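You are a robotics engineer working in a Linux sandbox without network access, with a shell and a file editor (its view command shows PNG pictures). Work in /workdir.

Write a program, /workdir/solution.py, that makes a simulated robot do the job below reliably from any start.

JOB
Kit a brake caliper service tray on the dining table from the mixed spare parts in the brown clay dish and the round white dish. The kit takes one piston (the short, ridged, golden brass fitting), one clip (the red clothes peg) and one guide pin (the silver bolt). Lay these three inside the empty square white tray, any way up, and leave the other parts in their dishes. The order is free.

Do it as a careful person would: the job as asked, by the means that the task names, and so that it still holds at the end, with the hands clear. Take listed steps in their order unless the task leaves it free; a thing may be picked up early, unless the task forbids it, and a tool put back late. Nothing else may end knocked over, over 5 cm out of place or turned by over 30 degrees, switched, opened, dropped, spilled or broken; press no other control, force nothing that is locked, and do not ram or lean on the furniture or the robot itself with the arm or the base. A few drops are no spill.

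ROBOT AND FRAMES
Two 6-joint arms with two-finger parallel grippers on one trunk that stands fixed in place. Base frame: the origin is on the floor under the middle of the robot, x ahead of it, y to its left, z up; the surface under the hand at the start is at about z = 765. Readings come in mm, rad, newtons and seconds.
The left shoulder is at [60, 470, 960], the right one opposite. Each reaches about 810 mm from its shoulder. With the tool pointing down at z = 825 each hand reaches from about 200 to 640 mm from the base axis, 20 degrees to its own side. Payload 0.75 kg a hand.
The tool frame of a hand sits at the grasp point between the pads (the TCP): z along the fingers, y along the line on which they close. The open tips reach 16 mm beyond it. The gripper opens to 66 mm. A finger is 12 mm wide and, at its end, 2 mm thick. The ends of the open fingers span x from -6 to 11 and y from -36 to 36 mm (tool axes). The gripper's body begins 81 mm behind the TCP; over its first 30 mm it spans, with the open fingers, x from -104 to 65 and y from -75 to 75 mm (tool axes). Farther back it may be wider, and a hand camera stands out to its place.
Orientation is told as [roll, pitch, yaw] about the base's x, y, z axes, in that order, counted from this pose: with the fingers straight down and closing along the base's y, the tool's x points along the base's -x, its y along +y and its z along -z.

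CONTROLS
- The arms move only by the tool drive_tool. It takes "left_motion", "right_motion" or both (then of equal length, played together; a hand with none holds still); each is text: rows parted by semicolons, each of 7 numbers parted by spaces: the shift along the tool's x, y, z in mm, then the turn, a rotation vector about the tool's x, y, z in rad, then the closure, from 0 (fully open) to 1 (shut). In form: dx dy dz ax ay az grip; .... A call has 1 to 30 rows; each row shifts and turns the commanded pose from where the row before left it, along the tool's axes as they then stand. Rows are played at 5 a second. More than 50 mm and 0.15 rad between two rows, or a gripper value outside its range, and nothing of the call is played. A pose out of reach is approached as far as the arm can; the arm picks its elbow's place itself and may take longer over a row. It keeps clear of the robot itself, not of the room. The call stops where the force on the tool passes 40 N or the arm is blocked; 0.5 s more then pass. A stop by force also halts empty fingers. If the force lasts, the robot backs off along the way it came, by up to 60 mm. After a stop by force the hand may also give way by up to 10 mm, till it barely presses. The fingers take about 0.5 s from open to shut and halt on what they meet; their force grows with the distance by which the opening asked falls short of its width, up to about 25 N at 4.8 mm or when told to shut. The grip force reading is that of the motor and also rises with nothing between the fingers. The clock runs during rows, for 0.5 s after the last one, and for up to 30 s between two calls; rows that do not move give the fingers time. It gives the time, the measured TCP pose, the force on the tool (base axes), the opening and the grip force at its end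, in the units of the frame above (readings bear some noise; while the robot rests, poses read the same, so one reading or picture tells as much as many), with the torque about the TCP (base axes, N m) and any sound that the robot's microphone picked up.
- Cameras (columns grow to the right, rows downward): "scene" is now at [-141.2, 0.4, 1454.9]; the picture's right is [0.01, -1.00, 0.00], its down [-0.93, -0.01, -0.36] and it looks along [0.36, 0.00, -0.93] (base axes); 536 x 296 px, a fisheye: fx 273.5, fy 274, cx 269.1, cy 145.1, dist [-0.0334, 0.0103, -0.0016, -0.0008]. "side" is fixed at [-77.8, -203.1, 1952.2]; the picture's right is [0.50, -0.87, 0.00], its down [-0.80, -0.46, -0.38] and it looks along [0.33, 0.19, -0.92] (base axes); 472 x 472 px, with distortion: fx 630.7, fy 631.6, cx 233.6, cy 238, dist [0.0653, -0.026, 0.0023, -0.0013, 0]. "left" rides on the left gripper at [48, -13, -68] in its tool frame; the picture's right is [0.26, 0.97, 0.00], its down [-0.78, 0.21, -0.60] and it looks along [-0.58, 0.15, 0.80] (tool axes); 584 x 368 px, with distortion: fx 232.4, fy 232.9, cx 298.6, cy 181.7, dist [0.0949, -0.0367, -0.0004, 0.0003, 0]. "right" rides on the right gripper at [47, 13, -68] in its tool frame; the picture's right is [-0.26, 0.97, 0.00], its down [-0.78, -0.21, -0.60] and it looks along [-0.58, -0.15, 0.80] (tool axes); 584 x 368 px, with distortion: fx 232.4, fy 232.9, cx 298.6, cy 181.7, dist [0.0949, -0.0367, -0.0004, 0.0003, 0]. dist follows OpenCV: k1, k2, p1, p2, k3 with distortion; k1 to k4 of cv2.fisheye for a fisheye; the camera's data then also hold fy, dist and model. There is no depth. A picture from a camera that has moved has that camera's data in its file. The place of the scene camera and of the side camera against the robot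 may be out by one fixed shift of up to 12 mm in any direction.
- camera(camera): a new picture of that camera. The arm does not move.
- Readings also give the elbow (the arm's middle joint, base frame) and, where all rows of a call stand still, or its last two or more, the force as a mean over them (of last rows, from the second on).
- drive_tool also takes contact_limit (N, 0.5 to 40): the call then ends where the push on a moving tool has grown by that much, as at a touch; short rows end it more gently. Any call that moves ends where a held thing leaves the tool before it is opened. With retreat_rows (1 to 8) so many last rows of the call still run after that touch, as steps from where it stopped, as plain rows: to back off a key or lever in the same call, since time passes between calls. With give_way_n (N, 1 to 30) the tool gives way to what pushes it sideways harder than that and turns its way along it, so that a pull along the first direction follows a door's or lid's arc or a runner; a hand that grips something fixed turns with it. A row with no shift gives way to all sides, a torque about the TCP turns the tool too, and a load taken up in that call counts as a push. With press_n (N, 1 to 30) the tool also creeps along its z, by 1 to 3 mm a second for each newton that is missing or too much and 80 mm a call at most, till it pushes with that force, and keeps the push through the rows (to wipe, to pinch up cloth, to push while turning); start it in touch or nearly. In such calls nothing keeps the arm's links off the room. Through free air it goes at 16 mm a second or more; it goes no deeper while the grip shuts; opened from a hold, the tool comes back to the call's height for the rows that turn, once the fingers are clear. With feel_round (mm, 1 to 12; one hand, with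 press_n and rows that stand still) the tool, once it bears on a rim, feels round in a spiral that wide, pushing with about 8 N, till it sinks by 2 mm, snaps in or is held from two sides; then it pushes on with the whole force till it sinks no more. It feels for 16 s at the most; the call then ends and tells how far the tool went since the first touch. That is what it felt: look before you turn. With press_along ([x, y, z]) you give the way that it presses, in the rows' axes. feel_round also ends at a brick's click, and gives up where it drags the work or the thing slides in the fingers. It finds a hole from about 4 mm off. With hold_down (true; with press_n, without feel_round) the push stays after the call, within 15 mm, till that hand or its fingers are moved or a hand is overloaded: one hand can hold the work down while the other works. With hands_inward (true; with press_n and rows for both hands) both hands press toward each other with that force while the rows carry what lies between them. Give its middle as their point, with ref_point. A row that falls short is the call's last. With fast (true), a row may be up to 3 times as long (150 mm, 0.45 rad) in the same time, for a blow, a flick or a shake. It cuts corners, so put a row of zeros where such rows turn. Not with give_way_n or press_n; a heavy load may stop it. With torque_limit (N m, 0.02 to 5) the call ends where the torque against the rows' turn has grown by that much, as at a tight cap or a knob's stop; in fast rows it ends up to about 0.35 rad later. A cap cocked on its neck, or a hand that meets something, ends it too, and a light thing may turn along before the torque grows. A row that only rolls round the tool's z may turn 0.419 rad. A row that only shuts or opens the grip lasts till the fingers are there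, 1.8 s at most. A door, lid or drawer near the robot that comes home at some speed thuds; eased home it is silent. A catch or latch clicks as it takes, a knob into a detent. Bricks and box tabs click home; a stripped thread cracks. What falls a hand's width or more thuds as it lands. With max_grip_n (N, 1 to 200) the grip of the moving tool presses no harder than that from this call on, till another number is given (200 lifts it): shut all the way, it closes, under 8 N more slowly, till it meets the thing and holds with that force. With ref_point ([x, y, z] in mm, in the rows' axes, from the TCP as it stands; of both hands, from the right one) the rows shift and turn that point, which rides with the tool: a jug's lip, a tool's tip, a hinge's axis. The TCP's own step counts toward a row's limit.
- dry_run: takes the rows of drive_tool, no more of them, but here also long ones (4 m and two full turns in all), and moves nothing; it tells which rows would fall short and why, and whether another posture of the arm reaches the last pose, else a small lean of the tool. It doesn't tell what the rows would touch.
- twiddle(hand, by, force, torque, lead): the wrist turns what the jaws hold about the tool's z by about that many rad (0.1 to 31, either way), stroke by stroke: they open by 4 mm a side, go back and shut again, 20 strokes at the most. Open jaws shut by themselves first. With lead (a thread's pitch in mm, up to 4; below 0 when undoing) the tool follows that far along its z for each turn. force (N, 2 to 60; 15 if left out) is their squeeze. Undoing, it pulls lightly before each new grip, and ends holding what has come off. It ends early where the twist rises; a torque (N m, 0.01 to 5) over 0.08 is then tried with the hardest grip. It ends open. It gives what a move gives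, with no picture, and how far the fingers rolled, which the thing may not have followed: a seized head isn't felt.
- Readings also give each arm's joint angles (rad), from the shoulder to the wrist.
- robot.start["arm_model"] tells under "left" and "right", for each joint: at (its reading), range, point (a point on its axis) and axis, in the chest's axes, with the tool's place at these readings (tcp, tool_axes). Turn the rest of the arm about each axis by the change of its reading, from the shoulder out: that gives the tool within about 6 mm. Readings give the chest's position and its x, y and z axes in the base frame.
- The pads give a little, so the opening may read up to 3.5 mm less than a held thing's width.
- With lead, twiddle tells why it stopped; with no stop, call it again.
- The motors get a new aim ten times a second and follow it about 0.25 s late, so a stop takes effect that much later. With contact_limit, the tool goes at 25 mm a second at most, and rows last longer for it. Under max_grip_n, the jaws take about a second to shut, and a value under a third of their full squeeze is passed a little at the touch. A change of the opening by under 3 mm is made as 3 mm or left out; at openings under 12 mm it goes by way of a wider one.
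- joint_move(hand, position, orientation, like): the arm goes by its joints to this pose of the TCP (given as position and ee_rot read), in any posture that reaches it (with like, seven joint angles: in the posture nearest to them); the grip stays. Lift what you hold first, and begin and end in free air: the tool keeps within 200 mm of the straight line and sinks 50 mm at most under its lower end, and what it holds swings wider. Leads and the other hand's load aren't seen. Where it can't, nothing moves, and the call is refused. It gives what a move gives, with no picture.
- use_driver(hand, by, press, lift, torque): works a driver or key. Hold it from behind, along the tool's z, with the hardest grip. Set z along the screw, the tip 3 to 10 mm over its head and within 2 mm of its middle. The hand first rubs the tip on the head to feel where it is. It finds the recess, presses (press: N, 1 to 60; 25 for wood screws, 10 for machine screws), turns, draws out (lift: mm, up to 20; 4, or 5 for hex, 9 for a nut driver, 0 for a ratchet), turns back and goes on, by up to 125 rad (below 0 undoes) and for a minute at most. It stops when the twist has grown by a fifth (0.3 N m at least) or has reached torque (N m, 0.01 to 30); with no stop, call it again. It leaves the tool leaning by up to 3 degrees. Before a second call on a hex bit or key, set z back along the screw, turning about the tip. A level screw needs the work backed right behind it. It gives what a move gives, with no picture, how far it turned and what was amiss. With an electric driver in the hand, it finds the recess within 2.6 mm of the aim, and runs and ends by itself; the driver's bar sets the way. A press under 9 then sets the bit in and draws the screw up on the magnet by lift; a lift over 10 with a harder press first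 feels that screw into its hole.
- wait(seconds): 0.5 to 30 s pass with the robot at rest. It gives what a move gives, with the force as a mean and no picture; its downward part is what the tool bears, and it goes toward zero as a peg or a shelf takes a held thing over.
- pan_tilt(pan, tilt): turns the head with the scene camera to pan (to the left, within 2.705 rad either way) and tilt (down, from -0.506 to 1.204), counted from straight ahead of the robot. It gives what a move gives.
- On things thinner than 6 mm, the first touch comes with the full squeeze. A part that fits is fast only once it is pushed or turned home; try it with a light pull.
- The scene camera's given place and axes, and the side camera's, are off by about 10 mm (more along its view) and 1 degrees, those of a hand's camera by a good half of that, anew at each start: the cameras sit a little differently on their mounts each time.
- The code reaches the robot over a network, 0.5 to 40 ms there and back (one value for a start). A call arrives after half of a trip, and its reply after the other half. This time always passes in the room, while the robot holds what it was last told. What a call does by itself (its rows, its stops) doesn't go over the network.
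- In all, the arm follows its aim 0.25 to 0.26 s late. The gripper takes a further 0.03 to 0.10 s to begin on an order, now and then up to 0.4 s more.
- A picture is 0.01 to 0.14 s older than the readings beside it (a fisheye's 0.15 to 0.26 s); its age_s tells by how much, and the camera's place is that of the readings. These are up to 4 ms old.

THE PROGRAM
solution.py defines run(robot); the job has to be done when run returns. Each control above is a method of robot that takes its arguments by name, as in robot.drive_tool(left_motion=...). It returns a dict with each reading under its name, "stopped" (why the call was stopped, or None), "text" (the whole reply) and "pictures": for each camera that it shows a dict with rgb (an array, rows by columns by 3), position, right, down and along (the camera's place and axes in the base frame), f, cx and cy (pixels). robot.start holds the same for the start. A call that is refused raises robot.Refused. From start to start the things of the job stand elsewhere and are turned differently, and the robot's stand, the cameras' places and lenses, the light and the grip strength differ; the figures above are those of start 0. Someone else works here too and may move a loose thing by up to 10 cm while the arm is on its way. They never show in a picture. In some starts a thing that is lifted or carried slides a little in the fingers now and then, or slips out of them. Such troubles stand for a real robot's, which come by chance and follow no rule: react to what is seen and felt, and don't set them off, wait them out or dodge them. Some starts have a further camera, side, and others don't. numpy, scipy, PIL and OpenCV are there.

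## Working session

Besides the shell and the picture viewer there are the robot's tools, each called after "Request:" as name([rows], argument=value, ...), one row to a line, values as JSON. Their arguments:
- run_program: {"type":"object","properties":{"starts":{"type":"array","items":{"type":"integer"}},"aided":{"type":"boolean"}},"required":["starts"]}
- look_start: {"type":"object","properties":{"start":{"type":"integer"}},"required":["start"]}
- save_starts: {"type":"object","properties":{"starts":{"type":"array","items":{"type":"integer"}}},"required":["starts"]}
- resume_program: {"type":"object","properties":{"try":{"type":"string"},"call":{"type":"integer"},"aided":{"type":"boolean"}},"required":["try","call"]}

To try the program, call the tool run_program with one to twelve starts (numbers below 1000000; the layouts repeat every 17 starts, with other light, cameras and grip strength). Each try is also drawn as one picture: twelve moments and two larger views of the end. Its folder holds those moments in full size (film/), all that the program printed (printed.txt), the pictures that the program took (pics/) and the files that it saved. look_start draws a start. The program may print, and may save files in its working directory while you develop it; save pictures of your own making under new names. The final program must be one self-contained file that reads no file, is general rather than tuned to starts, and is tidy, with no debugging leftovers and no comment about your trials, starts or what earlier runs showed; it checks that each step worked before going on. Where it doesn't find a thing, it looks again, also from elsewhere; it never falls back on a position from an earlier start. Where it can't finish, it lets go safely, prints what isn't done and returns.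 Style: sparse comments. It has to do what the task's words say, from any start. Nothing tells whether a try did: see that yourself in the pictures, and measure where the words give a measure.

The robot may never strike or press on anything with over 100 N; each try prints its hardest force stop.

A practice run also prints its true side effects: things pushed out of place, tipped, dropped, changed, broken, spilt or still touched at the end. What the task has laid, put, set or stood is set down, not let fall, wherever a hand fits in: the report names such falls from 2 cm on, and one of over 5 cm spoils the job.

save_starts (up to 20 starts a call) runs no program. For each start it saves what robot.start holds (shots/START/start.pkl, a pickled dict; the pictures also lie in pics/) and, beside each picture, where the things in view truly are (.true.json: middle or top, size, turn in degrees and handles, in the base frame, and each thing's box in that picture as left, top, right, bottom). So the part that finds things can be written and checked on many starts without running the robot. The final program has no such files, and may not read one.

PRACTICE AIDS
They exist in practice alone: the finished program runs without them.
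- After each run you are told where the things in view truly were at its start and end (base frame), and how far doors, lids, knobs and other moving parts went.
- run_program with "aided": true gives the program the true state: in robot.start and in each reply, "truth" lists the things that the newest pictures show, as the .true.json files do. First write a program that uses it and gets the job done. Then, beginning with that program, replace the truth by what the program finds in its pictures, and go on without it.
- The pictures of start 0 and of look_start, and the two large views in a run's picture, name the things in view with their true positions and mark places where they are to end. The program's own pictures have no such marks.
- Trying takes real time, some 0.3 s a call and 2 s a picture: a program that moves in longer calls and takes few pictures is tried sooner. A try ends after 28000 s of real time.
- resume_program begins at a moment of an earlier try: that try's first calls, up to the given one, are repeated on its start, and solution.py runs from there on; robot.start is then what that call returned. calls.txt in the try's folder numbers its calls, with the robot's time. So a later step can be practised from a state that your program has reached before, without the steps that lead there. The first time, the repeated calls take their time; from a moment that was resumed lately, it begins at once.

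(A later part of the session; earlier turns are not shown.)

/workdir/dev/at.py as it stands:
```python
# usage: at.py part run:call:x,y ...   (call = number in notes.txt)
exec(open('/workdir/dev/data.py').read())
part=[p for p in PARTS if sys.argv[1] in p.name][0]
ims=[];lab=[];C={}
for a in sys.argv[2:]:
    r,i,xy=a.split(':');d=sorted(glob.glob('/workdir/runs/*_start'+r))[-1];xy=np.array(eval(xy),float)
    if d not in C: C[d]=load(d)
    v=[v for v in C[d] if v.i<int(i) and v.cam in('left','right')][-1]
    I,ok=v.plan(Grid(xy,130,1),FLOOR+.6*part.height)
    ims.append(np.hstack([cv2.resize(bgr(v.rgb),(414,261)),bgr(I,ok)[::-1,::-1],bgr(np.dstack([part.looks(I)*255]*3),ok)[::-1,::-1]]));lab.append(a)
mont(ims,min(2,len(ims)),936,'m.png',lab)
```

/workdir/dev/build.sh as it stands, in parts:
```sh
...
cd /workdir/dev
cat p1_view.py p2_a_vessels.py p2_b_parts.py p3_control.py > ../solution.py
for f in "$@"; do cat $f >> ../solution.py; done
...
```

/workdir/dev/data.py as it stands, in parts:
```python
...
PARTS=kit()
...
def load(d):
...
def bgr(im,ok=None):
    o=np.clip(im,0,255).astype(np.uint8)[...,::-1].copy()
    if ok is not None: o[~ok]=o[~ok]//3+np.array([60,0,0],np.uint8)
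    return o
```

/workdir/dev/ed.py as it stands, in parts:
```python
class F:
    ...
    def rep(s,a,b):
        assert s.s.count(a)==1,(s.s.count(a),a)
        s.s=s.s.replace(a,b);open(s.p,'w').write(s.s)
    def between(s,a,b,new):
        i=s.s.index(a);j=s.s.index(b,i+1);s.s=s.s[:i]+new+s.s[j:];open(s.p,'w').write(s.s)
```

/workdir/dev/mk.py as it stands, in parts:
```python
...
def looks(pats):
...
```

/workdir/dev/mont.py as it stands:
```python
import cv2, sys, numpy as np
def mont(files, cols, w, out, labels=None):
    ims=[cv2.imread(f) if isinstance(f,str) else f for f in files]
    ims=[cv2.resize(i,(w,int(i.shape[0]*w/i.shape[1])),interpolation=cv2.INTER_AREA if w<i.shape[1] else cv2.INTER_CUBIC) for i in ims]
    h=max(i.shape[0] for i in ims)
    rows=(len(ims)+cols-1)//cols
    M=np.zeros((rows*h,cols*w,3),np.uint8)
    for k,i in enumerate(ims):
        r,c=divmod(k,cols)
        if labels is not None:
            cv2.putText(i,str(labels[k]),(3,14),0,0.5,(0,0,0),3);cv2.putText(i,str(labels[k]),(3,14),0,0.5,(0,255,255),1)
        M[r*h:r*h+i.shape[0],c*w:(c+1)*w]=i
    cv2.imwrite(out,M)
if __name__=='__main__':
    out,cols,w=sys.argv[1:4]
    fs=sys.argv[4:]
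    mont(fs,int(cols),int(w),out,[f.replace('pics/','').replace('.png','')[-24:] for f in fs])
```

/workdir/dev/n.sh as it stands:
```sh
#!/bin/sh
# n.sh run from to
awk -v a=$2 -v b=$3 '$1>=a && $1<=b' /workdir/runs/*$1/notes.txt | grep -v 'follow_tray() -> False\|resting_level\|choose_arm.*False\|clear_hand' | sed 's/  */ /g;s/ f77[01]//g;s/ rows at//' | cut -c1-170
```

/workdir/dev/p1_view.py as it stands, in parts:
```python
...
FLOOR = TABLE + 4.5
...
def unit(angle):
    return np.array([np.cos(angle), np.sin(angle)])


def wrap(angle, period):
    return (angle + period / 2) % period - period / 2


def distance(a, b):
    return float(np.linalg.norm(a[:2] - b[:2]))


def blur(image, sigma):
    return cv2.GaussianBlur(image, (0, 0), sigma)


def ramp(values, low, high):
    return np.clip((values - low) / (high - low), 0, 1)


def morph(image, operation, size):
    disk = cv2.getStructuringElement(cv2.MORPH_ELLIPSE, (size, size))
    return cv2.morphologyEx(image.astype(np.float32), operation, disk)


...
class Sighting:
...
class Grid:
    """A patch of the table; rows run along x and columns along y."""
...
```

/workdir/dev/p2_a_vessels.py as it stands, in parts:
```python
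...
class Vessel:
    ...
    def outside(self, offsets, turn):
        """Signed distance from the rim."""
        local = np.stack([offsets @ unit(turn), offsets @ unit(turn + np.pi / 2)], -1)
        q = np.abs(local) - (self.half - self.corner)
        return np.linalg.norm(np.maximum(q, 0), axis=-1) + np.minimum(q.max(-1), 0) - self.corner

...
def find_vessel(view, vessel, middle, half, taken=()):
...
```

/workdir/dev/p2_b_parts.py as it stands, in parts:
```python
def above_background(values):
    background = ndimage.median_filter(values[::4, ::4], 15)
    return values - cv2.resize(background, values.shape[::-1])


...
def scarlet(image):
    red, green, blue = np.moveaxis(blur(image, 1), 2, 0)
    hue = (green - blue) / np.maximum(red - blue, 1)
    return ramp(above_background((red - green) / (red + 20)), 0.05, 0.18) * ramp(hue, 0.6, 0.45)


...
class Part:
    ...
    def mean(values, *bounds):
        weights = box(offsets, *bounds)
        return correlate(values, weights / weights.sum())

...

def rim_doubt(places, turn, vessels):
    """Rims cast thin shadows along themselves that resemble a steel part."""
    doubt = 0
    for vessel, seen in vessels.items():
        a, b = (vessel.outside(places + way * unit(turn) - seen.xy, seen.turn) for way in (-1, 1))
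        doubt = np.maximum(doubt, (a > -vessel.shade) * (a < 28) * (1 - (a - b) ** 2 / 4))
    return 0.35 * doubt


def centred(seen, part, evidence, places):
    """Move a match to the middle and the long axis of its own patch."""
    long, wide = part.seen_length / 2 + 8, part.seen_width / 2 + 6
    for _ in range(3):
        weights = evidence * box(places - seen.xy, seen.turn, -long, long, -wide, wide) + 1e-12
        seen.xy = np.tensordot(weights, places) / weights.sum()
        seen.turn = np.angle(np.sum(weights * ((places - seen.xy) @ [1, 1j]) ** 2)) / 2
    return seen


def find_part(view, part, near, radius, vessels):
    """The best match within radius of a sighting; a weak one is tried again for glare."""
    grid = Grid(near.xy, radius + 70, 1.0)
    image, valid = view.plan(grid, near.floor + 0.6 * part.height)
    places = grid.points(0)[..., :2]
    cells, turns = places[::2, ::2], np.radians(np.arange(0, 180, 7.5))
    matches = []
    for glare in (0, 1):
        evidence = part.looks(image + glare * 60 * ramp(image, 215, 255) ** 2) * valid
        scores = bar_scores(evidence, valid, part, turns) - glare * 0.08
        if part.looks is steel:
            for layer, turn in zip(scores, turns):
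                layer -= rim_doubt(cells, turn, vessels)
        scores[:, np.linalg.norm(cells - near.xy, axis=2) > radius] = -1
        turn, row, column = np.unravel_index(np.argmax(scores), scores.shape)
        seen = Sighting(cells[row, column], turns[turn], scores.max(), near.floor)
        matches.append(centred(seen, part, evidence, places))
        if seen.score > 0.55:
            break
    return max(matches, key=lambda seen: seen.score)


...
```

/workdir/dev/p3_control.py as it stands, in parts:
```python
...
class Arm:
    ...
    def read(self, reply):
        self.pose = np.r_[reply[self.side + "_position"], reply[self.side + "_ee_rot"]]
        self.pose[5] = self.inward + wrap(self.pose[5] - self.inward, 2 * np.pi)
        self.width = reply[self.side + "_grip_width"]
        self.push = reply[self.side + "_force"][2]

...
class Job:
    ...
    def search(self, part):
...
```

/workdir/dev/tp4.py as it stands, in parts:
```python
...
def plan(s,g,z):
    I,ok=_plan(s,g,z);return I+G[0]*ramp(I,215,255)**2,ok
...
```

```bash
cd /workdir/dev; cat > av.py <<'E'
exec(open('/workdir/dev/data.py').read())
from multiprocessing import Pool
def one(d):
    cv2.setNumThreads(1)
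    L=open(d+'/notes.txt').read().split('\n');V=load(d);out=[]
    for l in L:
        m=re.match(r'(\d+) find_part\( (.*?) <(-?\d+),(-?\d+) (-?\d+)d s(-?[\d.]+).*?> (30|22)\) -> <(-?\d+),(-?\d+) (-?\d+)d s(-?[\d.]+)',l)
        if not m: continue
        g=m.groups();xy=np.array(g[7:9],float)
        v=[v for v in V if v.i<int(g[0]) and v.cam in('left','right')][-1]
        part=[p for p in PARTS if p.name==g[1]][0]
        exp=xy+[{'piston':25,'guide pin':-35,'clip':30}[g[1]],0]
        s=find_vessel(v,part.dish,exp,110);s2=find_vessel(v,part.dish,exp,14)
        out.append((g[1],g[6],s.score,s2.score,*(s.xy-exp),d.split('/')[-1],g[0]))
    return out
R=sum(Pool(os.cpu_count()).map(one,[d for p in('008','010','015') for d in sorted(glob.glob('/workdir/runs/'+p+'*'))]),[])
for k in sorted({r[:2] for r in R}):
    v=sorted(r[2:] for r in R if r[:2]==k);A=np.array([x[:4] for x in v])
    print(k,len(v),np.percentile(A[:,0],[0,5,20,50]),'off mean',A[:,2:].mean(0),'max',np.abs(A[:,2:]).max(0))
    for x in v:
        if np.hypot(*x[2:4])>12 or x[0]<.4: print('     ',np.round(x[:4],2),x[4:])
E
nproc; time python av.py
```

```text
2
('clip', '22') 29 [0.25 0.33 0.38 0.42] off mean [12.76  0.86] max [62.5 15. ]
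      [ 0.25  0.26 10.   15.  ] ('010_start800008', '90')
      [  0.33   0.29 -17.5   12.5 ] ('008_start116', '94')
      [ 0.33  0.28 57.5   7.5 ] ('015_start204', '101')
      [0.36 0.36 0.   2.5 ] ('008_start110', '66')
      [ 0.37  0.37 -2.5   0.  ] ('015_start209', '91')
      [ 0.37  0.37  0.   -2.5 ] ('008_start114', '100')
      [ 0.38  0.37 62.5   2.5 ] ('008_start113', '99')
      [ 0.39  0.35 62.5  -2.5 ] ('015_start205', '100')
      [0.4 0.4 2.5 0. ] ('010_start1001', '96')
      [ 0.4   0.39 62.5   2.5 ] ('010_start4004', '97')
      [ 0.41  0.4   0.   15.  ] ('015_start210', '96')
      [  0.42   0.23  60.   -10.  ] ('015_start207', '101')
      [ 0.46  0.39 60.   -2.5 ] ('008_start115', '97')
      [  0.47   0.46   2.5  -15.  ] ('010_start50005', '65')
('clip', '30') 29 [0.55 0.56 0.62 0.75] off mean [1.12 0.34] max [2.5 7.5]
('guide pin', '22') 31 [0.17 0.25 0.29 0.34] off mean [-17.5   -7.42] max [110. 105.]
      [   0.17    0.11 -110.     -5.  ] ('010_start50005', '51')
      [ 0.25  0.25 -5.    2.5 ] ('010_start1001', '60')
      [ 0.25  0.25 -2.5  10.  ] ('015_start207', '62')
      [   0.26    0.24 -110.    -50.  ] ('008_start112', '63')
      [ 0.27  0.27 -5.    2.5 ] ('015_start205', '63')
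      [ 0.28  0.28 -5.    7.5 ] ('015_start209', '53')
      [ 0.29  0.29  2.5  -5.  ] ('015_start206', '62')
      [  0.31   0.13 -70.   -20.  ] ('010_start800008', '51')
      [  0.31   0.22 -85.   -97.5 ] ('008_start110', '52')
      [ 0.31  0.31 -5.   15.  ] ('010_start50005', '103')
      [ 0.31  0.31 -2.5   0.  ] ('010_start4004', '60')
      [   0.32    0.23  -92.5  -105.  ] ('008_start110', '105')
      [ 0.33  0.33 -2.5  -5.  ] ('008_start113', '63')
      [ 0.33  0.33 -7.5  -7.5 ] ('015_start204', '65')
      [ 0.33  0.33 -5.    7.5 ] ('015_start212', '52')
      [  0.34   0.34  -2.5  -12.5 ] ('010_start3003', '62')
      [ 0.35  0.35 -2.5   5.  ] ('008_start115', '61')
      [ 0.37  0.37  0.   -2.5 ] ('010_start777777', '62')
      [ 0.38  0.38 -2.5   7.5 ] ('010_start2002', '60')
('guide pin', '30') 31 [0.3  0.4  0.47 0.59] off mean [1.53 3.71] max [ 7.5 20. ]
      [0.3  0.34 0.   2.5 ] ('010_start800008', '49')
      [ 0.39  0.38  5.   17.5 ] ('010_start50005', '101')
      [ 0.41  0.38  7.5  20.  ] ('008_start112', '61')
      [ 0.46  0.46  2.5  15.  ] ('008_start110', '103')
      [ 0.47  0.47  2.5  15.  ] ('008_start110', '50')
      [ 0.57  0.57  2.5  15.  ] ('010_start50005', '49')
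('piston', '22') 29 [0.   0.02 0.05 0.07] off mean [21.47 22.5 ] max [110. 110.]
      [ 0.   0.  -7.5 12.5] ('010_start3003', '17')
      [  0.01  -0.18 -85.   110.  ] ('015_start211', '17')
      [  0.03   0.03 110.   110.  ] ('008_start110', '17')
      [  0.04   0.02 110.   110.  ] ('008_start117', '17')
      [ 0.04 -0.01  0.   17.5 ] ('010_start60006', '17')
      [  0.05   0.04 110.   110.  ] ('010_start4004', '17')
      [ 0.05  0.05 -2.5  15.  ] ('010_start1001', '17')
      [ 0.05  0.05 -2.5   7.5 ] ('008_start111', '17')
      [0.05 0.05 0.   7.5 ] ('015_start207', '17')
      [  0.05   0.03 110.   105.  ] ('015_start205', '17')
      [ 0.05  0.05 -2.5  10.  ] ('015_start212', '17')
      [  0.06   0.01 110.   -80.  ] ('010_start900009', '17')
      [  0.06   0.04 110.   110.  ] ('010_start50005', '17')
      [ 0.06  0.06 -5.    7.5 ] ('015_start206', '17')
      [ 0.07  0.07 -7.5   7.5 ] ('008_start116', '17')
      [ 0.07  0.07 -7.5  10.  ] ('008_start114', '17')
      [0.08 0.08 0.   7.5 ] ('015_start208', '17')
      [   0.08   -0.12  107.5  -100.  ] ('010_start2002', '17')
      [0.09 0.09 5.   5.  ] ('015_start210', '17')
      [0.1 0.1 0.  5. ] ('010_start777777', '17')
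      [ 0.1  0.1  0.  10. ] ('010_start123456', '17')
      [ 0.11  0.11 -7.5  12.5 ] ('008_start113', '17')
      [ 0.11  0.11  0.   10.  ] ('008_start115', '17')
      [0.14 0.14 0.   2.5 ] ('008_start112', '17')
      [ 0.15  0.15 -2.5   7.5 ] ('015_start204', '17')
      [ 0.15  0.15 -5.   10.  ] ('010_start654321', '17')
      [ 0.18  0.18 -2.5   5.  ] ('010_start70007', '17')
      [ 0.23  0.23 -5.    5.  ] ('010_start800008', '17')
      [ 0.27  0.27 -7.5   2.5 ] ('015_start209', '17')
('piston', '30') 29 [0.23 0.25 0.35 0.4 ] off mean [-1.38  4.83] max [ 5. 10.]
      [ 0.23  0.23  2.5  10.  ] ('010_start2002', '15')
      [ 0.25  0.25 -2.5   7.5 ] ('010_start60006', '15')
      [ 0.25  0.25 -2.5   5.  ] ('015_start211', '15')
      [ 0.28  0.28 -5.   10.  ] ('010_start3003', '15')
      [ 0.31  0.31 -2.5   0.  ] ('010_start50005', '15')
      [ 0.34  0.34 -5.    7.5 ] ('010_start900009', '15')
      [0.36 0.36 0.   2.5 ] ('008_start112', '15')
      [0.36 0.36 0.   5.  ] ('010_start777777', '15')
      [0.36 0.36 0.   5.  ] ('015_start205', '15')
      [ 0.36  0.36 -2.5   5.  ] ('008_start116', '15')
      [0.37 0.37 0.   5.  ] ('015_start208', '15')
      [ 0.37  0.37 -2.5   2.5 ] ('008_start110', '15')
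      [ 0.39  0.39  0.   10.  ] ('010_start1001', '15')
      [ 0.4  0.4 -2.5 10. ] ('008_start113', '15')
      [ 0.4  0.4 -2.5  5. ] ('015_start206', '15')
real	0m12.776s
user	0m21.812s
sys	0m2.445s
```

```bash
cd /workdir/dev; cat > av2.py <<'E'
exec(open('/workdir/dev/data.py').read())
from multiprocessing import Pool
def one(d):
    cv2.setNumThreads(1)
    L=open(d+'/notes.txt').read().split('\n');V=load(d);out=[]
    if any('!!' in l for l in L): return []
    for l in L:
        m=re.match(r'(\d+) find_part\( (.*?) <(-?\d+),(-?\d+) (-?\d+)d s(-?[\d.]+).*?> (30|22)\) -> <(-?\d+),(-?\d+) (-?\d+)d s(-?[\d.]+)',l)
        if not m: continue
        g=m.groups();xy=np.array(g[7:9],float)
        v=[v for v in V if v.i<int(g[0]) and v.cam in('left','right')][-1]
        for part in PARTS:
            if (g[1],part.name) in (('clip','guide pin'),('clip','piston'),('piston','clip'),('piston','guide pin')):
                s=find_part(v,part,Sighting(xy,0),90,{})
                out.append((g[1]+' view, '+part.name,g[6],s.score,*(s.xy-xy),d.split('/')[-1],g[0]))
    return out
R=sum(Pool(os.cpu_count()).map(one,[d for p in('008','010','015') for d in sorted(glob.glob('/workdir/runs/'+p+'*'))]),[])
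for k in sorted({r[:2] for r in R}):
    v=sorted(r[2:] for r in R if r[:2]==k);A=np.array([x[:3] for x in v])
    print(k,len(v),np.percentile(A[:,0],[50,80,95,100]))
    for x in v[-2:]: print('     ',np.round(x[:3],2),x[3:])
E
time python av2.py; ./n.sh 016_start3 150 190 | cut -c1-150
```

```text
('clip view, guide pin', '22') 27 [0.18 0.23 0.28 0.43]
      [  0.28 -52.4  -13.05] ('010_start777777', '100')
      [  0.43  24.5  -77.94] ('008_start116', '94')
('clip view, guide pin', '30') 27 [0.25 0.38 0.48 0.52]
      [  0.48 -10.56  79.96] ('015_start211', '95')
      [ 0.52 -3.5  85.13] ('008_start115', '95')
('clip view, piston', '22') 27 [0.   0.02 0.08 0.19]
      [  0.08 -77.66   6.26] ('010_start800008', '90')
      [  0.19 -67.81 -26.29] ('010_start3003', '97')
('clip view, piston', '30') 27 [0.   0.01 0.17 0.35]
      [  0.2   -7.44 -39.45] ('010_start800008', '88')
      [  0.35  -9.38 -39.19] ('015_start209', '89')
('piston view, clip', '22') 27 [0.09 0.14 0.19 0.19]
      [ 0.19 35.27  9.26] ('008_start117', '17')
      [ 0.19 40.97 18.88] ('010_start1001', '17')
('piston view, clip', '30') 27 [0.15 0.24 0.38 0.48]
      [ 0.39 55.62 55.51] ('008_start115', '15')
      [ 0.48 25.51 64.89] ('010_start70007', '15')
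('piston view, guide pin', '22') 27 [0.03 0.07 0.15 0.22]
      [ 0.16 -0.17 45.37] ('008_start111', '17')
      [  0.22 -55.99  22.2 ] ('015_start206', '17')
('piston view, guide pin', '30') 27 [0.12 0.21 0.31 0.39]
      [  0.32 -26.09 -85.43] ('010_start60006', '15')
      [  0.39 -26.37 -85.67] ('008_start115', '15')
150 find_vessel( tray [417. 52.5] 70) -> <417,68 -3d s0.99> 
150 find_vessel( tray [417. 52.5] 70) -> <412,70 -3d s0.94> 
151 find_vessel( tray [427.5 67.5] 125) -> <428,65 0d s0.62> 
151 find_vessel( tray [427.5 67.5] 4) -> <428,65 0d s0.62> 
151 find_part( piston <417,68 -3d s0.99> 100) -> <451,66 -90d s0.95> 
151 find_part( piston <412,70 -3d s0.94> 100) -> <445,73 -88d s0.92> 
151 inspect_tray( (240 130)) -> None <420,66 -3d s0.00>{piston:<34,-2 -90d s0.95>}
151 choose_arm( guide pin <448,-141 90d s0.00> 8) -> True 
152 right 8 [ 421. -202.9 960. 1.1 0.1 90.1] bias [-1. -2.9 10.5] F [16.3, 13.0, 0.5] w 65.8
153 find_vessel( tray [412. 70.] 50) -> <422,65 -3d s0.56> 
153 find_vessel( white dish [ 382.5 -192.5] 110) -> <382,-192 0d s0.84> 
153 find_part( guide pin <448,-141 0d s0.00> 130) -> <413,-165 -51d s0.40> 
153 search( guide pin) -> <413,-165 -51d s0.40> 
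153 plan_grip(guide pin <413,-165 -51d s0.40> {tray:<422,65 -3d s0.56> white dish:<382,-192 0d s0.84>}) -> G[ 0. -0.] ends=False o32 l771.5 
154 right 7 [ 419.6 -191. 899.7 -6.8 -5.9 129.6] bias [-0.5 -1.2 -9.8] F [2.8, 3.3, 7.0] w 65.8
155 find_part( guide pin <413,-165 -51d s0.40> 30) -> <419,-170 -52d s0.58> 
156 right 6 [ 423. -175. 828.5 -7.1 -6.1 128.8] bias [-2.8 -0.7 -9.7] F [4.6, 1.5, 6.0] w 41.6
157 find_part( guide pin <419,-170 -52d s0.58> 22) -> <418,-171 -56d s0.52> 
157 approach( guide pin <413,-165 -51d s0.40> 32) -> (<418,-171 -56d s0.52> [ 416.3 -170.5 782.7 -6. -6. 124.2]) 
158 right 2 [ 416.8 -170. 819.9 -6.9 -6.5 124.7] bias [-3.3 -1.2 -9.1] F [4.2, 2.0, 7.5] w 31.8
159 right 2 [ 415.2 -169.6 810.1 -7. -6.4 124.5] bias [-2. -2. -9.3] F [3.9, 2.6, 6.8] w 31.8
160 right 2 [ 416.5 -168.6 803.5 -7.5 -6.2 124.5] bias [ -2.6 -3.6 -12.7] F [1.5, 1.3, 10.1] w 31.8
161 right 2 [ 416.5 -169.3 796.3 -7.5 -6.2 124.7] bias [ -2.7 -4.3 -11.9] F [2.9, 2.4, 9.9] w 31.8
162 right 1 [ 417.2 -169. 795.6 -7.8 -6.2 124.7] bias [ -3.5 -5.4 -15.2] F [4.1, 3.0, 12.5] w 31.5
163 right 1 [ 416.8 -169.5 795.5 -7.6 -6.2 124.6] bias [-3.1 -4.9 -7.6] F [4.9, 4.6, 5.1] w 31.8
163 lower(right [ 416.3 -170.5 791.1 -6. -6. 124.2]) -> 4.4 
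164 right 1 [ 415.7 -170.6 795.6 -7.2 -6.4 124.6] bias [-2. -3.8 -7.7] F [1.3, 2.3, 2.9] w 12.9
165 right 2 [ 412.9 -172.4 798.7 -5.3 -6.4 124.6] bias [5.3 1.8 5.2] F [-7.9, -5.9, -2.6] w 12.9
165 pick( guide pin <413,-165 -51d s0.40>) -> . 
166 find_vessel( tray [427.5 67.5] 125) -> <430,68 3d s0.76> 
166 find_vessel( tray [427.5 67.5] 4) -> <430,68 3d s0.76> 
167 right 3 [ 411.1 -174.3 820.2 -4.1 -6.4 124.5] bias [ 7.1 3.7 15.2] F [-2.7, -1.2, -10.6] w 12.9
168 right 1 [ 411.1 -174.3 829.8 -4.1 -6.4 124.4] bias [ 7.1 3.7 15.6] F [-2.6, -1.1, -10.1] w 12.9
169 right 15 [409.6 52.5 848.8 -6. -14.1 87.1] bias [ 0.2 3.1 -4. ] F [-16.6, -26.3, -0.5] w 12.9
169 carry( [409.8 55.6 799.2 -6. -14. 87. ] . 15) -> None 
170 find_vessel( tray [427.5 67.5] 125) -> <430,65 0d s0.61> 
170 find_vessel( tray [427.5 67.5] 4) -> <430,65 0d s0.61> 
171 right 2 [408.6 54.6 838.8 -6. -13.8 87.2] bias [ 1.3 3.2 -4. ] F [-13.8, -21.8, 1.4] w 12.9
172 right 2 [409.4 55.8 829.2 -6. -13.8 87.2] bias [ 1.3 2.7 -4.4] F [-15.7, -24.7, 2.5] w 12.9
173 right 2 [411.3 58.5 823.7 -6.5 -14.5 87.2] bias [-0.3 -0.1 -8.9] F [3.1, 2.9, 4.5] w 12.9
174 right 2 [410.6 57.3 814. -6.5 -14.5 87.2] bias [-0.7 -1. -9.2] F [5.4, 7.9, 5.5] w 12.9
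175 right 2 [409.9 56.3 806.3 -6.5 -14.6 87.1] bias [ -0.6 -1.1 -10.3] F [4.5, 6.1, 5.1] w 12.9
176 right 1 [409.7 55.9 802.4 -6.5 -14.6 87.1] bias [ -0.5 -1.2 -10.4] F [3.9, 7.2, 5.1] w 12.9
177 right 1 [410.2 56.6 801.2 -6.7 -14.8 87.3] bias [ -1. -2.1 -12.5] F [4.7, 7.6, 7.3] w 12.9
178 right 1 [410.2 57. 799.7 -6.9 -15. 87.4] bias [ -1.3 -3.2 -13. ] F [6.9, 11.3, 7.4] w 12.9
178 lower(right [409.8 55.6 799.2 -6. -14. 87. ]) -> 0.5 
179 right 1 [409.8 56.1 796. -6.7 -14.8 87.3] bias [-0.9 -2.3 -9.3] F [-1.2, -1.8, 3.8] w 25.2
180 right 2 [410.7 57.6 806.7 -6.3 -14.1 87.3] bias [ 1.6 1.2 -4. ] F [-20.4, -28.1, 1.4] w 25.2
181 right 2 [408.4 54.2 814.3 -5.4 -12.7 87.2] bias [ 3.9 4.6 14.4] F [-8.6, -12.4, -5.7] w 25.2
182 right 2 [407.1 51.9 820. -4.8 -11.8 87.1] bias [ 5.2 6.9 27.1] F [1.5, 1.1, -8.0] w 25.2
183 right 1 [407. 52. 832. -4.8 -11.7 87.1] bias [ 5.3 6.8 27.8] F [-1.4, -3.1, -9.5] w 25.2
183 lay( guide pin .) -> None 
183 transfer( guide pin) -> None 
184 right 3 [409.1 54.6 871.1 -4.9 -12. 87.1] bias [ 3.2 4.2 23.7] F [0.2, 1.1, -8.0] w 25.2
185 find_vessel( tray [427.5 67.5] 125) -> <430,68 0d s0.61> 
185 find_vessel( tray [427.5 67.5] 4) -> <430,68 0d s0.61> 
186 right 2 [407.6 49.5 879.4 -4.9 -12.3 87.7] bias [0. 0. 0.] F [-21.0, -31.3, -3.8] w 66.1
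186 inspect_tray( (130 240)) !! the arm was stopped (stopped in row 2 (right hand): the force on the tool passed its limit at 40 N (the readings are f
187 right 11 [ 369.2 -229.8 962. 0.7 0.4 89.7] bias [ 0.1 -5.3 8.5] F [14.3, 11.8, 0.1] w 66.1
188 find_vessel( tray [412. 70.] 50) -> <417,65 0d s0.61> 
188 find_vessel( white dish [ 382.5 -192.5] 110) -> <385,-190 0d s0.88> 
188 find_part( clip <397,-170 0d s0.00> 130) -> <392,-176 -53d s0.88> 
188 search( clip) -> <392,-176 -53d s0.88> 
188 plan_grip(clip <392,-176 -53d s0.88> {tray:<417,65 0d s0.61> white dish:<385,-190 0d s0.88>}) -> G[ 0. -0.] ends=False o30 l770.5 
189 right 7 [ 394.3 -200.2 891.6 -3.7 -5.9 127. ] bias [ 5.8 -0.5 -1.3] F [-13.5, -9.3, 1.5] w 66.1
190 find_part( clip <392,-176 -53d s0.88> 30) -> <396,-178 -53d s0.87> 
real	1m30.468s
user	2m35.764s
sys	0m3.725s
```

```bash
cd /workdir/dev; ./n.sh 014_start11 200 210 | cut -c1-150; python at.py clip 11:205:335,-209 11:207:335,-209 11:209:335,-209 11:203:335,-209; cat fs.py
```

```text
200 right 5 [ 349.3 -384.9 969.6 0.5 0.4 90.1] bias [ 0.6 -2.6 0.9] F [13.5, 4.0, 3.1] w 66.0
201 find_vessel( tray [ 375.5 -117.8] 50) -> <363,-133 3d s0.56> 
201 find_vessel( white dish [ 387.5 -312.5] 110) -> <378,-325 0d s0.72> 
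201 find_part( clip <378,-322 0d s0.00> 130) -> <331,-217 -72d s0.75> 
202 right 4 [ 300. -284.8 970.6 -0.1 0.5 89.9] bias [ 3.7 2.5 -0.1] F [-9.1, -7.9, -2.3] w 66.0
203 find_vessel( tray [ 375.5 -117.8] 50) -> <373,-120 3d s0.71> 
203 find_vessel( white dish [ 377.5 -325. ] 50) -> <388,-312 0d s1.00> 
203 find_part( clip <331,-217 0d s0.00> 130) -> <337,-197 -81d s0.49> 
203 search( clip) -> <337,-197 -81d s0.49 f780> 
203 plan_grip(clip <337,-197 -81d s0.49 f780> {tray:<373,-120 3d s0.71> white dish:<388,-312 0d s1.00>}) -> G[ 0. -0.] ends=False o30 l773.5 
204 right 4 [ 331.1 -213.5 904.2 -2.1 0.7 98.6] bias [ 3.1 3.3 -2.5] F [-7.2, -9.5, 0.1] w 66.0
205 find_part( clip <337,-197 -81d s0.49 f780> 30) -> <334,-202 -79d s0.24 f780> 
206 right 5 [ 339.3 -196.9 840.6 -2.9 0.4 100.6] bias [-3.2 -1.1 -5.4] F [2.4, 2.3, 6.3] w 40.0
207 find_part( clip <333,-198 -79d s0.24 f780> 22) -> <331,-192 -77d s0.15 f780> 
207 approach( clip <337,-197 -81d s0.49 f780> 30) !! it was lost from view
207 pick( clip <337,-197 -81d s0.49 f780>) !! it was lost from view
207 transfer( clip) !! it was lost from view
208 right 2 [ 334.4 -202.1 850.2 -1.3 1.6 100.6] bias [ 1.7 4.1 11.4] F [0.0, -0.8, -9.4] w 40.0
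209 right 2 [ 333.6 -203. 867.8 -1.3 1.7 100.6] bias [ 2.5 5. 10.6] F [0.2, -1.4, -8.9] w 40.0
210 find_vessel( tray [ 355. -120.] 125) -> <355,-120 0d s0.89> 
210 find_vessel( tray [ 355. -120.] 4) -> <355,-120 0d s0.89> 
import pickle,glob,sys,numpy as np
sys.dont_write_bytecode=True
sys.path.insert(0,'/workdir')
import solution as S
rows=[]
for d in sorted(glob.glob(sys.argv[1])):
    st,log=pickle.load(open(d+'/log.pkl','rb'))
    for side in('left','right'):
        sh=np.add(st['chest position'],st['arm_model'][side]['point'][1])
        R=[]
        for e in log:
            if e['call']=='drive_tool' and side+'_motion' in e['args']:
                r=e['reply'];p=np.r_[r[side+'_position'],r[side+'_ee_rot']]
                w=np.linalg.norm(p[:3]-200*S.tool_axes(p)[:,2]-sh)
                R.append([w,r[side+'_joint angles'][3],np.linalg.norm(r[side+'_force']),np.degrees(np.hypot(p[3],p[4]))])
        R=np.array(R);rows.append(R)
        i=np.argmax(R[:,2])
        print(d[-8:],side,'maxF',R[i].round(2),'max stretch',R[:,0].max().round(),'min elbow',R[:,1].min(),'max lean',R[:,3].max().round())
R=np.concatenate(rows)
for a in [0,500,540,560,570,575,580,584,588,592,596]:
    b={0:500,500:540,540:560,560:570,570:575,575:580}.get(a,a+4)
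    m=(R[:,0]>=a)&(R[:,0]<b)
    if m.any(): print(a,b,m.sum(),R[m,1].mean().round(2),np.percentile(R[m,2],[50,90,100]).round(1))
```

View /workdir/dev/m.png

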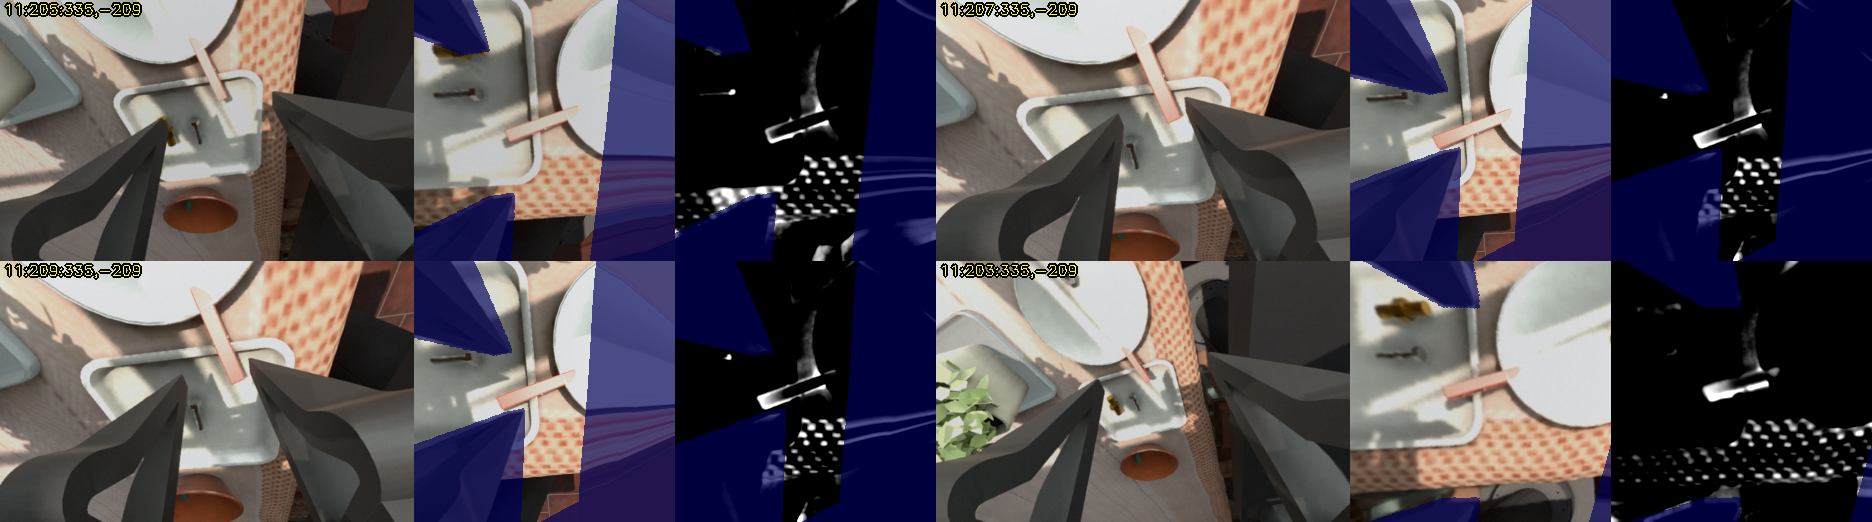

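```bash
cd /workdir/dev; cat > sc.py <<'E'
exec(open('/workdir/dev/data.py').read())
from multiprocessing import Pool
def s2(image):
    r=scarlet(image)
    return np.maximum(r,0.85*morph(r,cv2.MORPH_CLOSE,11))
def s3(image):
    red, green, blue = np.moveaxis(blur(image, 1), 2, 0)
    hue = (green - blue) / np.maximum(red - blue, 1)
    r=ramp(above_background((red - green) / (red + 20)), 0.04, 0.15) * ramp(hue, 0.6, 0.45)
    return np.maximum(r,0.85*morph(r,cv2.MORPH_CLOSE,11))
FN=[scarlet,s2,s3]
def one(d):
    cv2.setNumThreads(1)
    L=open(d+'/notes.txt').read().split('\n');V=load(d);out=[];part=PARTS[2]
    for l in L:
        m=re.match(r'(\d+) find_part\( (.*?) <(-?\d+),(-?\d+) (-?\d+)d s(-?[\d.]+) f(\d+)> (30|22|130|100)\) -> <(-?\d+),(-?\d+) (-?\d+)d s(-?[\d.]+)',l)
        if not m: continue
        g=m.groups();near=Sighting(np.array(g[2:4],float),0,0,float(g[6]));xy=np.array(g[8:10],float)
        v=[v for v in V if v.i<int(g[0]) and v.cam in('left','right')][-1]
        if g[1]=='clip' and g[7]!='100': kind='true'+g[7]
        elif g[1]=='piston' and g[7] in('130',) and '014' not in d: kind='false'+g[7]
        else: continue
        r=[]
        for f in FN:
            part.looks=f;s=find_part(v,part,near,int(g[7]),{});r+=[s.score,distance(s.xy,xy)]
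        out.append((kind,r,d.split('/')[-1],g[0]))
    return out
R=sum(Pool(2).map(one,[d for p in('008','010','015','014_start11') for d in sorted(glob.glob('/workdir/runs/'+p+'*'))]),[])
for k in sorted({r[0] for r in R}):
    v=sorted(r[1:] for r in R if r[0]==k);A=np.array([x[0] for x in v])
    print(k,len(v));print(np.percentile(A,[0,10,50,90,100],axis=0))
    if 'true' in k:
        for x in v[:6]: print('     ',np.round(x[0],2),x[1:])
E
time python sc.py; python fs.py '/workdir/runs/01[056]*' | tail -11
```

```text
false130 29
[[ 0.25 25.97  0.26 26.8   0.28 29.42]
 [ 0.33 60.35  0.33 60.29  0.42 59.79]
 [ 0.44 65.4   0.44 65.58  0.49 65.97]
 [ 0.55 77.5   0.54 77.82  0.55 78.12]
 [ 0.57 85.93  0.57 93.89  0.63 93.92]]
true130 42
[[0.35 0.04 0.36 0.15 0.42 0.19]
 [0.47 0.2  0.47 0.2  0.54 0.23]
 [0.96 0.41 0.96 0.46 0.96 0.45]
 [0.98 0.72 0.98 1.97 0.99 3.15]
 [1.   0.83 1.   4.33 1.   6.14]]
      [0.35 0.48 0.36 2.13 0.42 3.27] ('014_start11', '217')
      [0.37 0.15 0.37 1.99 0.43 3.17] ('014_start11', '199')
      [0.38 0.3  0.37 1.81 0.42 2.96] ('014_start11', '235')
      [0.46 0.47 0.46 3.54 0.51 5.4 ] ('014_start11', '239')
      [0.47 0.04 0.51 1.21 0.59 2.2 ] ('014_start11', '259')
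      [0.47 0.81 0.51 1.05 0.59 2.45] ('014_start11', '269')
true22 34
[[ 0.15  0.08  0.24  0.08  0.33  0.04]
 [ 0.51  0.26  0.62  0.22  0.67  0.27]
 [ 0.88  0.55  0.88  0.56  0.88  0.63]
 [ 0.92  0.81  0.92  4.85  0.92  5.71]
 [ 0.93  6.82  0.93  9.36  0.94 10.54]]
      [0.15 0.65 0.24 7.01 0.33 8.1 ] ('014_start11', '207')
      [0.16 0.31 0.25 6.53 0.34 7.67] ('014_start11', '225')
      [0.18 0.31 0.27 6.78 0.35 7.99] ('014_start11', '243')
      [ 0.47  6.82  0.62  9.36  0.68 10.54] ('010_start50005', '65')
      [0.62 0.54 0.63 0.45 0.67 1.1 ] ('015_start212', '90')
      [0.76 0.35 0.77 0.14 0.79 0.26] ('010_start800008', '90')
true30 36
[[0.13 0.04 0.19 0.05 0.28 0.05]
 [0.24 0.13 0.28 0.16 0.34 0.17]
 [0.94 0.41 0.94 0.43 0.94 0.48]
 [0.98 0.73 0.98 1.78 0.98 2.53]
 [1.   7.42 1.   6.64 0.99 6.78]]
      [0.13 0.41 0.19 6.57 0.28 6.46] ('014_start11', '261')
      [0.15 0.25 0.23 6.64 0.33 6.78] ('014_start11', '271')
      [0.23 0.04 0.27 1.84 0.33 2.15] ('014_start11', '241')
      [0.24 1.05 0.27 2.7  0.33 3.02] ('014_start11', '205')
      [0.25 0.23 0.29 1.73 0.36 2.03] ('014_start11', '223')
      [0.67 0.62 0.69 0.36 0.71 0.59] ('015_start212', '88')
0 500 1313 1.84 [ 9.1 15.4 25. ]
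500 540 292 1.27 [ 9.7 21.8 26.8]
540 560 253 1.04 [ 9.6 25.1 30.8]
560 570 257 0.94 [11.5 28.8 34.5]
570 575 42 0.87 [ 9.7 30.1 34.7]
575 580 63 0.8 [ 9.1 21.3 34.1]
580 584 90 0.76 [ 9.8 31.8 35.3]
584 588 77 0.71 [16.1 33.6 37.2]
588 592 46 0.66 [12.5 25.6 37.9]
592 596 18 0.59 [ 9.2 11.5 21.1]
596 600 9 0.53 [12.1 14.1 15.2]
real	2m5.893s
user	3m28.214s
sys	0m5.227s
```

```bash
cd /workdir/dev; cat > px.py <<'E'
exec(open('/workdir/dev/data.py').read())
for r,i,xy in (('014_start11',207,(331,-192)),('014_start11',205,(334,-202)),('010_start50005',65,None),('015_start212',90,None),('015_start212',88,None)):
    d='/workdir/runs/'+r
    l=[l for l in open(d+'/notes.txt') if l.startswith(f'{i} find_part')][0]
    x,y,t=map(float,re.search(r'-> <(-?\d+),(-?\d+) (-?\d+)d',l).groups())
    v=[v for v in load(d) if v.i<i and v.cam in('left','right')][-1]
    I,ok=v.plan(Grid([x,y],100,1),(780 if xy else 770)+9.6)
    red, green, blue = np.moveaxis(blur(I, 1), 2, 0)
    hue = (green - blue) / np.maximum(red - blue, 1);c=(red - green) / (red + 20);a=above_background(c)
    print(r,i,'white',np.percentile(v.rgb.reshape(-1,3),99.5,axis=0))
    for dx in range(-10,11,4): print('   ',dx,I[100+dx,100].round(),round(hue[100+dx,100],2),round(c[100+dx,100],2),round(a[100+dx,100],2))
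E
python px.py
```

```text
014_start11 207 white [226. 227. 227.]
    -10 [217. 205. 184.] 0.65 0.05 -0.02
    -6 [139.  96.  83.] 0.27 0.22 0.16
    -2 [219. 191. 173.] 0.37 0.13 0.06
    2 [218. 193. 175.] 0.41 0.11 0.05
    6 [224. 192. 174.] 0.35 0.14 0.09
    10 [136. 127. 114.] 0.55 0.07 0.03
014_start11 205 white [204. 205. 206.]
    -10 [192. 181. 166.] 0.59 0.05 -0.01
    -6 [180. 167. 151.] 0.51 0.07 0.01
    -2 [176. 126. 111.] 0.27 0.21 0.15
    2 [198. 192. 176.] 0.64 0.04 -0.02
    6 [198. 191. 176.] 0.66 0.03 -0.03
    10 [184. 154. 138.] 0.38 0.12 0.06
010_start50005 65 white [255. 255. 255.]
    -10 [255. 255. 255.] 0.73 0.0 -0.0
    -6 [254. 237. 226.] 0.31 0.1 0.1
    -2 [254. 196. 178.] 0.24 0.21 0.21
    2 [254. 195. 175.] 0.25 0.22 0.22
    6 [215. 143. 127.] 0.22 0.18 0.18
    10 [254. 254. 254.] 0.09 -0.0 -0.0
015_start212 90 white [208. 204. 200.]
    -10 [113. 109. 103.] 0.57 0.03 0.01
    -6 [101.  78.  71.] 0.22 0.21 0.19
    -2 [126.  70.  61.] 0.15 0.38 0.37
    2 [127.  71.  61.] 0.15 0.38 0.37
    6 [111.  99.  94.] 0.24 0.14 0.13
    10 [112. 111. 105.] 0.77 0.01 -0.0
015_start212 88 white [210. 207. 204.]
    -10 [111. 105.  99.] 0.55 0.04 0.02
    -6 [93. 78. 72.] 0.25 0.17 0.15
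    -2 [131.  70.  58.] 0.16 0.4 0.38
    2 [128.  69.  58.] 0.16 0.4 0.38
    6 [107.  81.  74.] 0.21 0.22 0.2
    10 [102.  98.  93.] 0.58 0.03 0.01
```

```bash
cd /workdir/dev; cp -r /workdir/dev /workdir/dev_bak_015 2>/dev/null; cat > sc2.py <<'E'
exec(open('/workdir/dev/data.py').read())
ims=[];lab=[]
for d in sorted(glob.glob('/workdir/runs/015*'))[:6]:
    L=open(d+'/notes.txt').read().split('\n');V=load(d);part=PARTS[2]
    l=[l for l in L if re.match(r'\d+ find_vessel\( clay dish.* 110\)',l)][0]
    x,y=map(float,re.search(r'-> <(-?\d+),(-?\d+)',l).groups());i=int(l.split()[0])
    v=[v for v in V if v.i<i and v.cam in('left','right')][-1]
    xy=np.array([x,y]);s=find_part(v,part,Sighting(xy,0),130,{})
    print(d,s.score,distance(s.xy,xy),np.degrees(wrap(s.turn-np.arctan2(*(s.xy-xy)[::-1]),np.pi)))
    I,ok=v.plan(Grid(xy,130,1),FLOOR+.6*part.height)
    ims.append(np.hstack([bgr(I,ok)[::-1,::-1],bgr(np.dstack([part.looks(I)*255]*3),ok)[::-1,::-1]]));lab.append(d[-3:])
mont(ims,3,522,'m.png',lab)
E
python sc2.py
```

```text
/workdir/runs/015_start204 0.54122514 67.0382283986383 -84.10456682952442
/workdir/runs/015_start205 0.5460494 60.49320430490475 86.85023687766575
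/workdir/runs/015_start206 0.5563132 64.70987095660752 85.61262289120573
/workdir/runs/015_start207 0.5248525 65.18529053060857 -81.84033726584265
/workdir/runs/015_start208 0.4559459 64.89233036520113 -85.751445181652
/workdir/runs/015_start209 0.23991828 41.27757946900188 -55.07620282805164
```

View /workdir/dev/m.png

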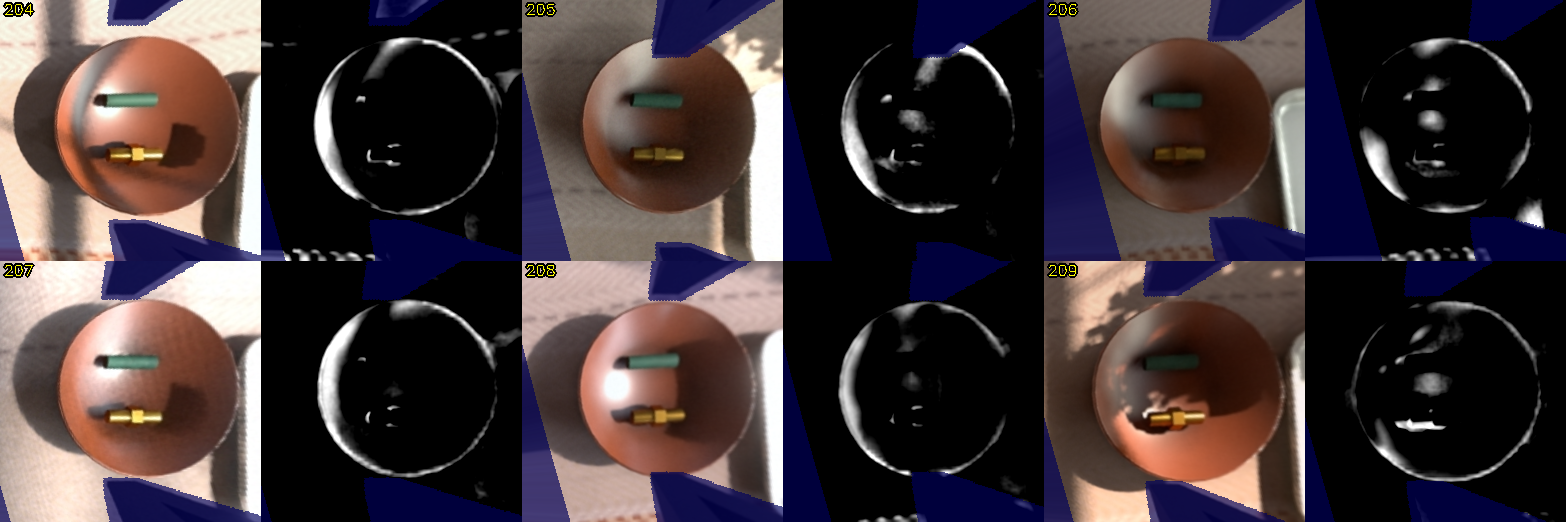

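```bash
cd /workdir/dev; cat ed.py; cat > e1.py <<'E'
from ed import F
c=F('p2_b_parts.py')
c.rep('''    return ramp(above_background((red - green) / (red + 20)), 0.05, 0.18) * ramp(hue, 0.6, 0.45)
''','''    reddish = ramp(above_background((red - green) / (red + 20)), 0.05, 0.18) * ramp(hue, 0.6, 0.45)
    return np.maximum(reddish, 0.85 * morph(reddish, cv2.MORPH_CLOSE, 11))
''')
c.between('def rim_doubt','def centred','''def rim_doubt(part, places, turn, vessels):
    """The thin shadow along any rim resembles steel, and the clay dish's wall a red bar."""
    doubt = 0
    for vessel, seen in vessels.items():
        a, b = (vessel.outside(places + way * unit(turn) - seen.xy, seen.turn) for way in (-1, 1))
        if part.looks is steel:
            doubt = np.maximum(doubt, (a > -vessel.shade) * (a < 28) * (1 - (a - b) ** 2 / 4))
        elif part.looks is scarlet and not vessel.white:
            doubt = np.maximum(doubt, a < 10)
    return 0.35 * doubt


''')
c.rep('''    matches = []
    for glare in (0, 1):
        evidence = part.looks(image + glare * 60 * ramp(image, 215, 255) ** 2) * valid
''','''    white = max(np.percentile(view.rgb, 99.5), 170)
    matches = []
    for glare in (0, 1):
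        evidence = part.looks(image + glare * 0.24 * white * ramp(image / white, 0.84, 1) ** 2) * valid
''')
c.rep('''        if part.looks is steel:
            for layer, turn in zip(scores, turns):
                layer -= rim_doubt(cells, turn, vessels)
''','''        for layer, turn in zip(scores, turns):
            layer -= rim_doubt(part, cells, turn, vessels)
''')
E
python e1.py; grep -n "def rim_doubt" -A16 p2_b_parts.py
```

```text
class F:
    def __init__(s,p): s.p='/workdir/dev/'+p;s.s=open(s.p).read()
    def rep(s,a,b):
        assert s.s.count(a)==1,(s.s.count(a),a)
        s.s=s.s.replace(a,b);open(s.p,'w').write(s.s)
    def between(s,a,b,new):
        i=s.s.index(a);j=s.s.index(b,i+1);s.s=s.s[:i]+new+s.s[j:];open(s.p,'w').write(s.s)
110:def rim_doubt(part, places, turn, vessels):
111-    """The thin shadow along any rim resembles steel, and the clay dish's wall a red bar."""
112-    doubt = 0
113-    for vessel, seen in vessels.items():
114-        a, b = (vessel.outside(places + way * unit(turn) - seen.xy, seen.turn) for way in (-1, 1))
115-        if part.looks is steel:
116-            doubt = np.maximum(doubt, (a > -vessel.shade) * (a < 28) * (1 - (a - b) ** 2 / 4))
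117-        elif part.looks is scarlet and not vessel.white:
118-            doubt = np.maximum(doubt, a < 10)
119-    return 0.35 * doubt
120-
121-
122-def centred(seen, part, evidence, places):
123-    """Move a match to the middle and the long axis of its own patch."""
124-    long, wide = part.seen_length / 2 + 8, part.seen_width / 2 + 6
125-    for _ in range(3):
126-        weights = evidence * box(places - seen.xy, seen.turn, -long, long, -wide, wide) + 1e-12
```

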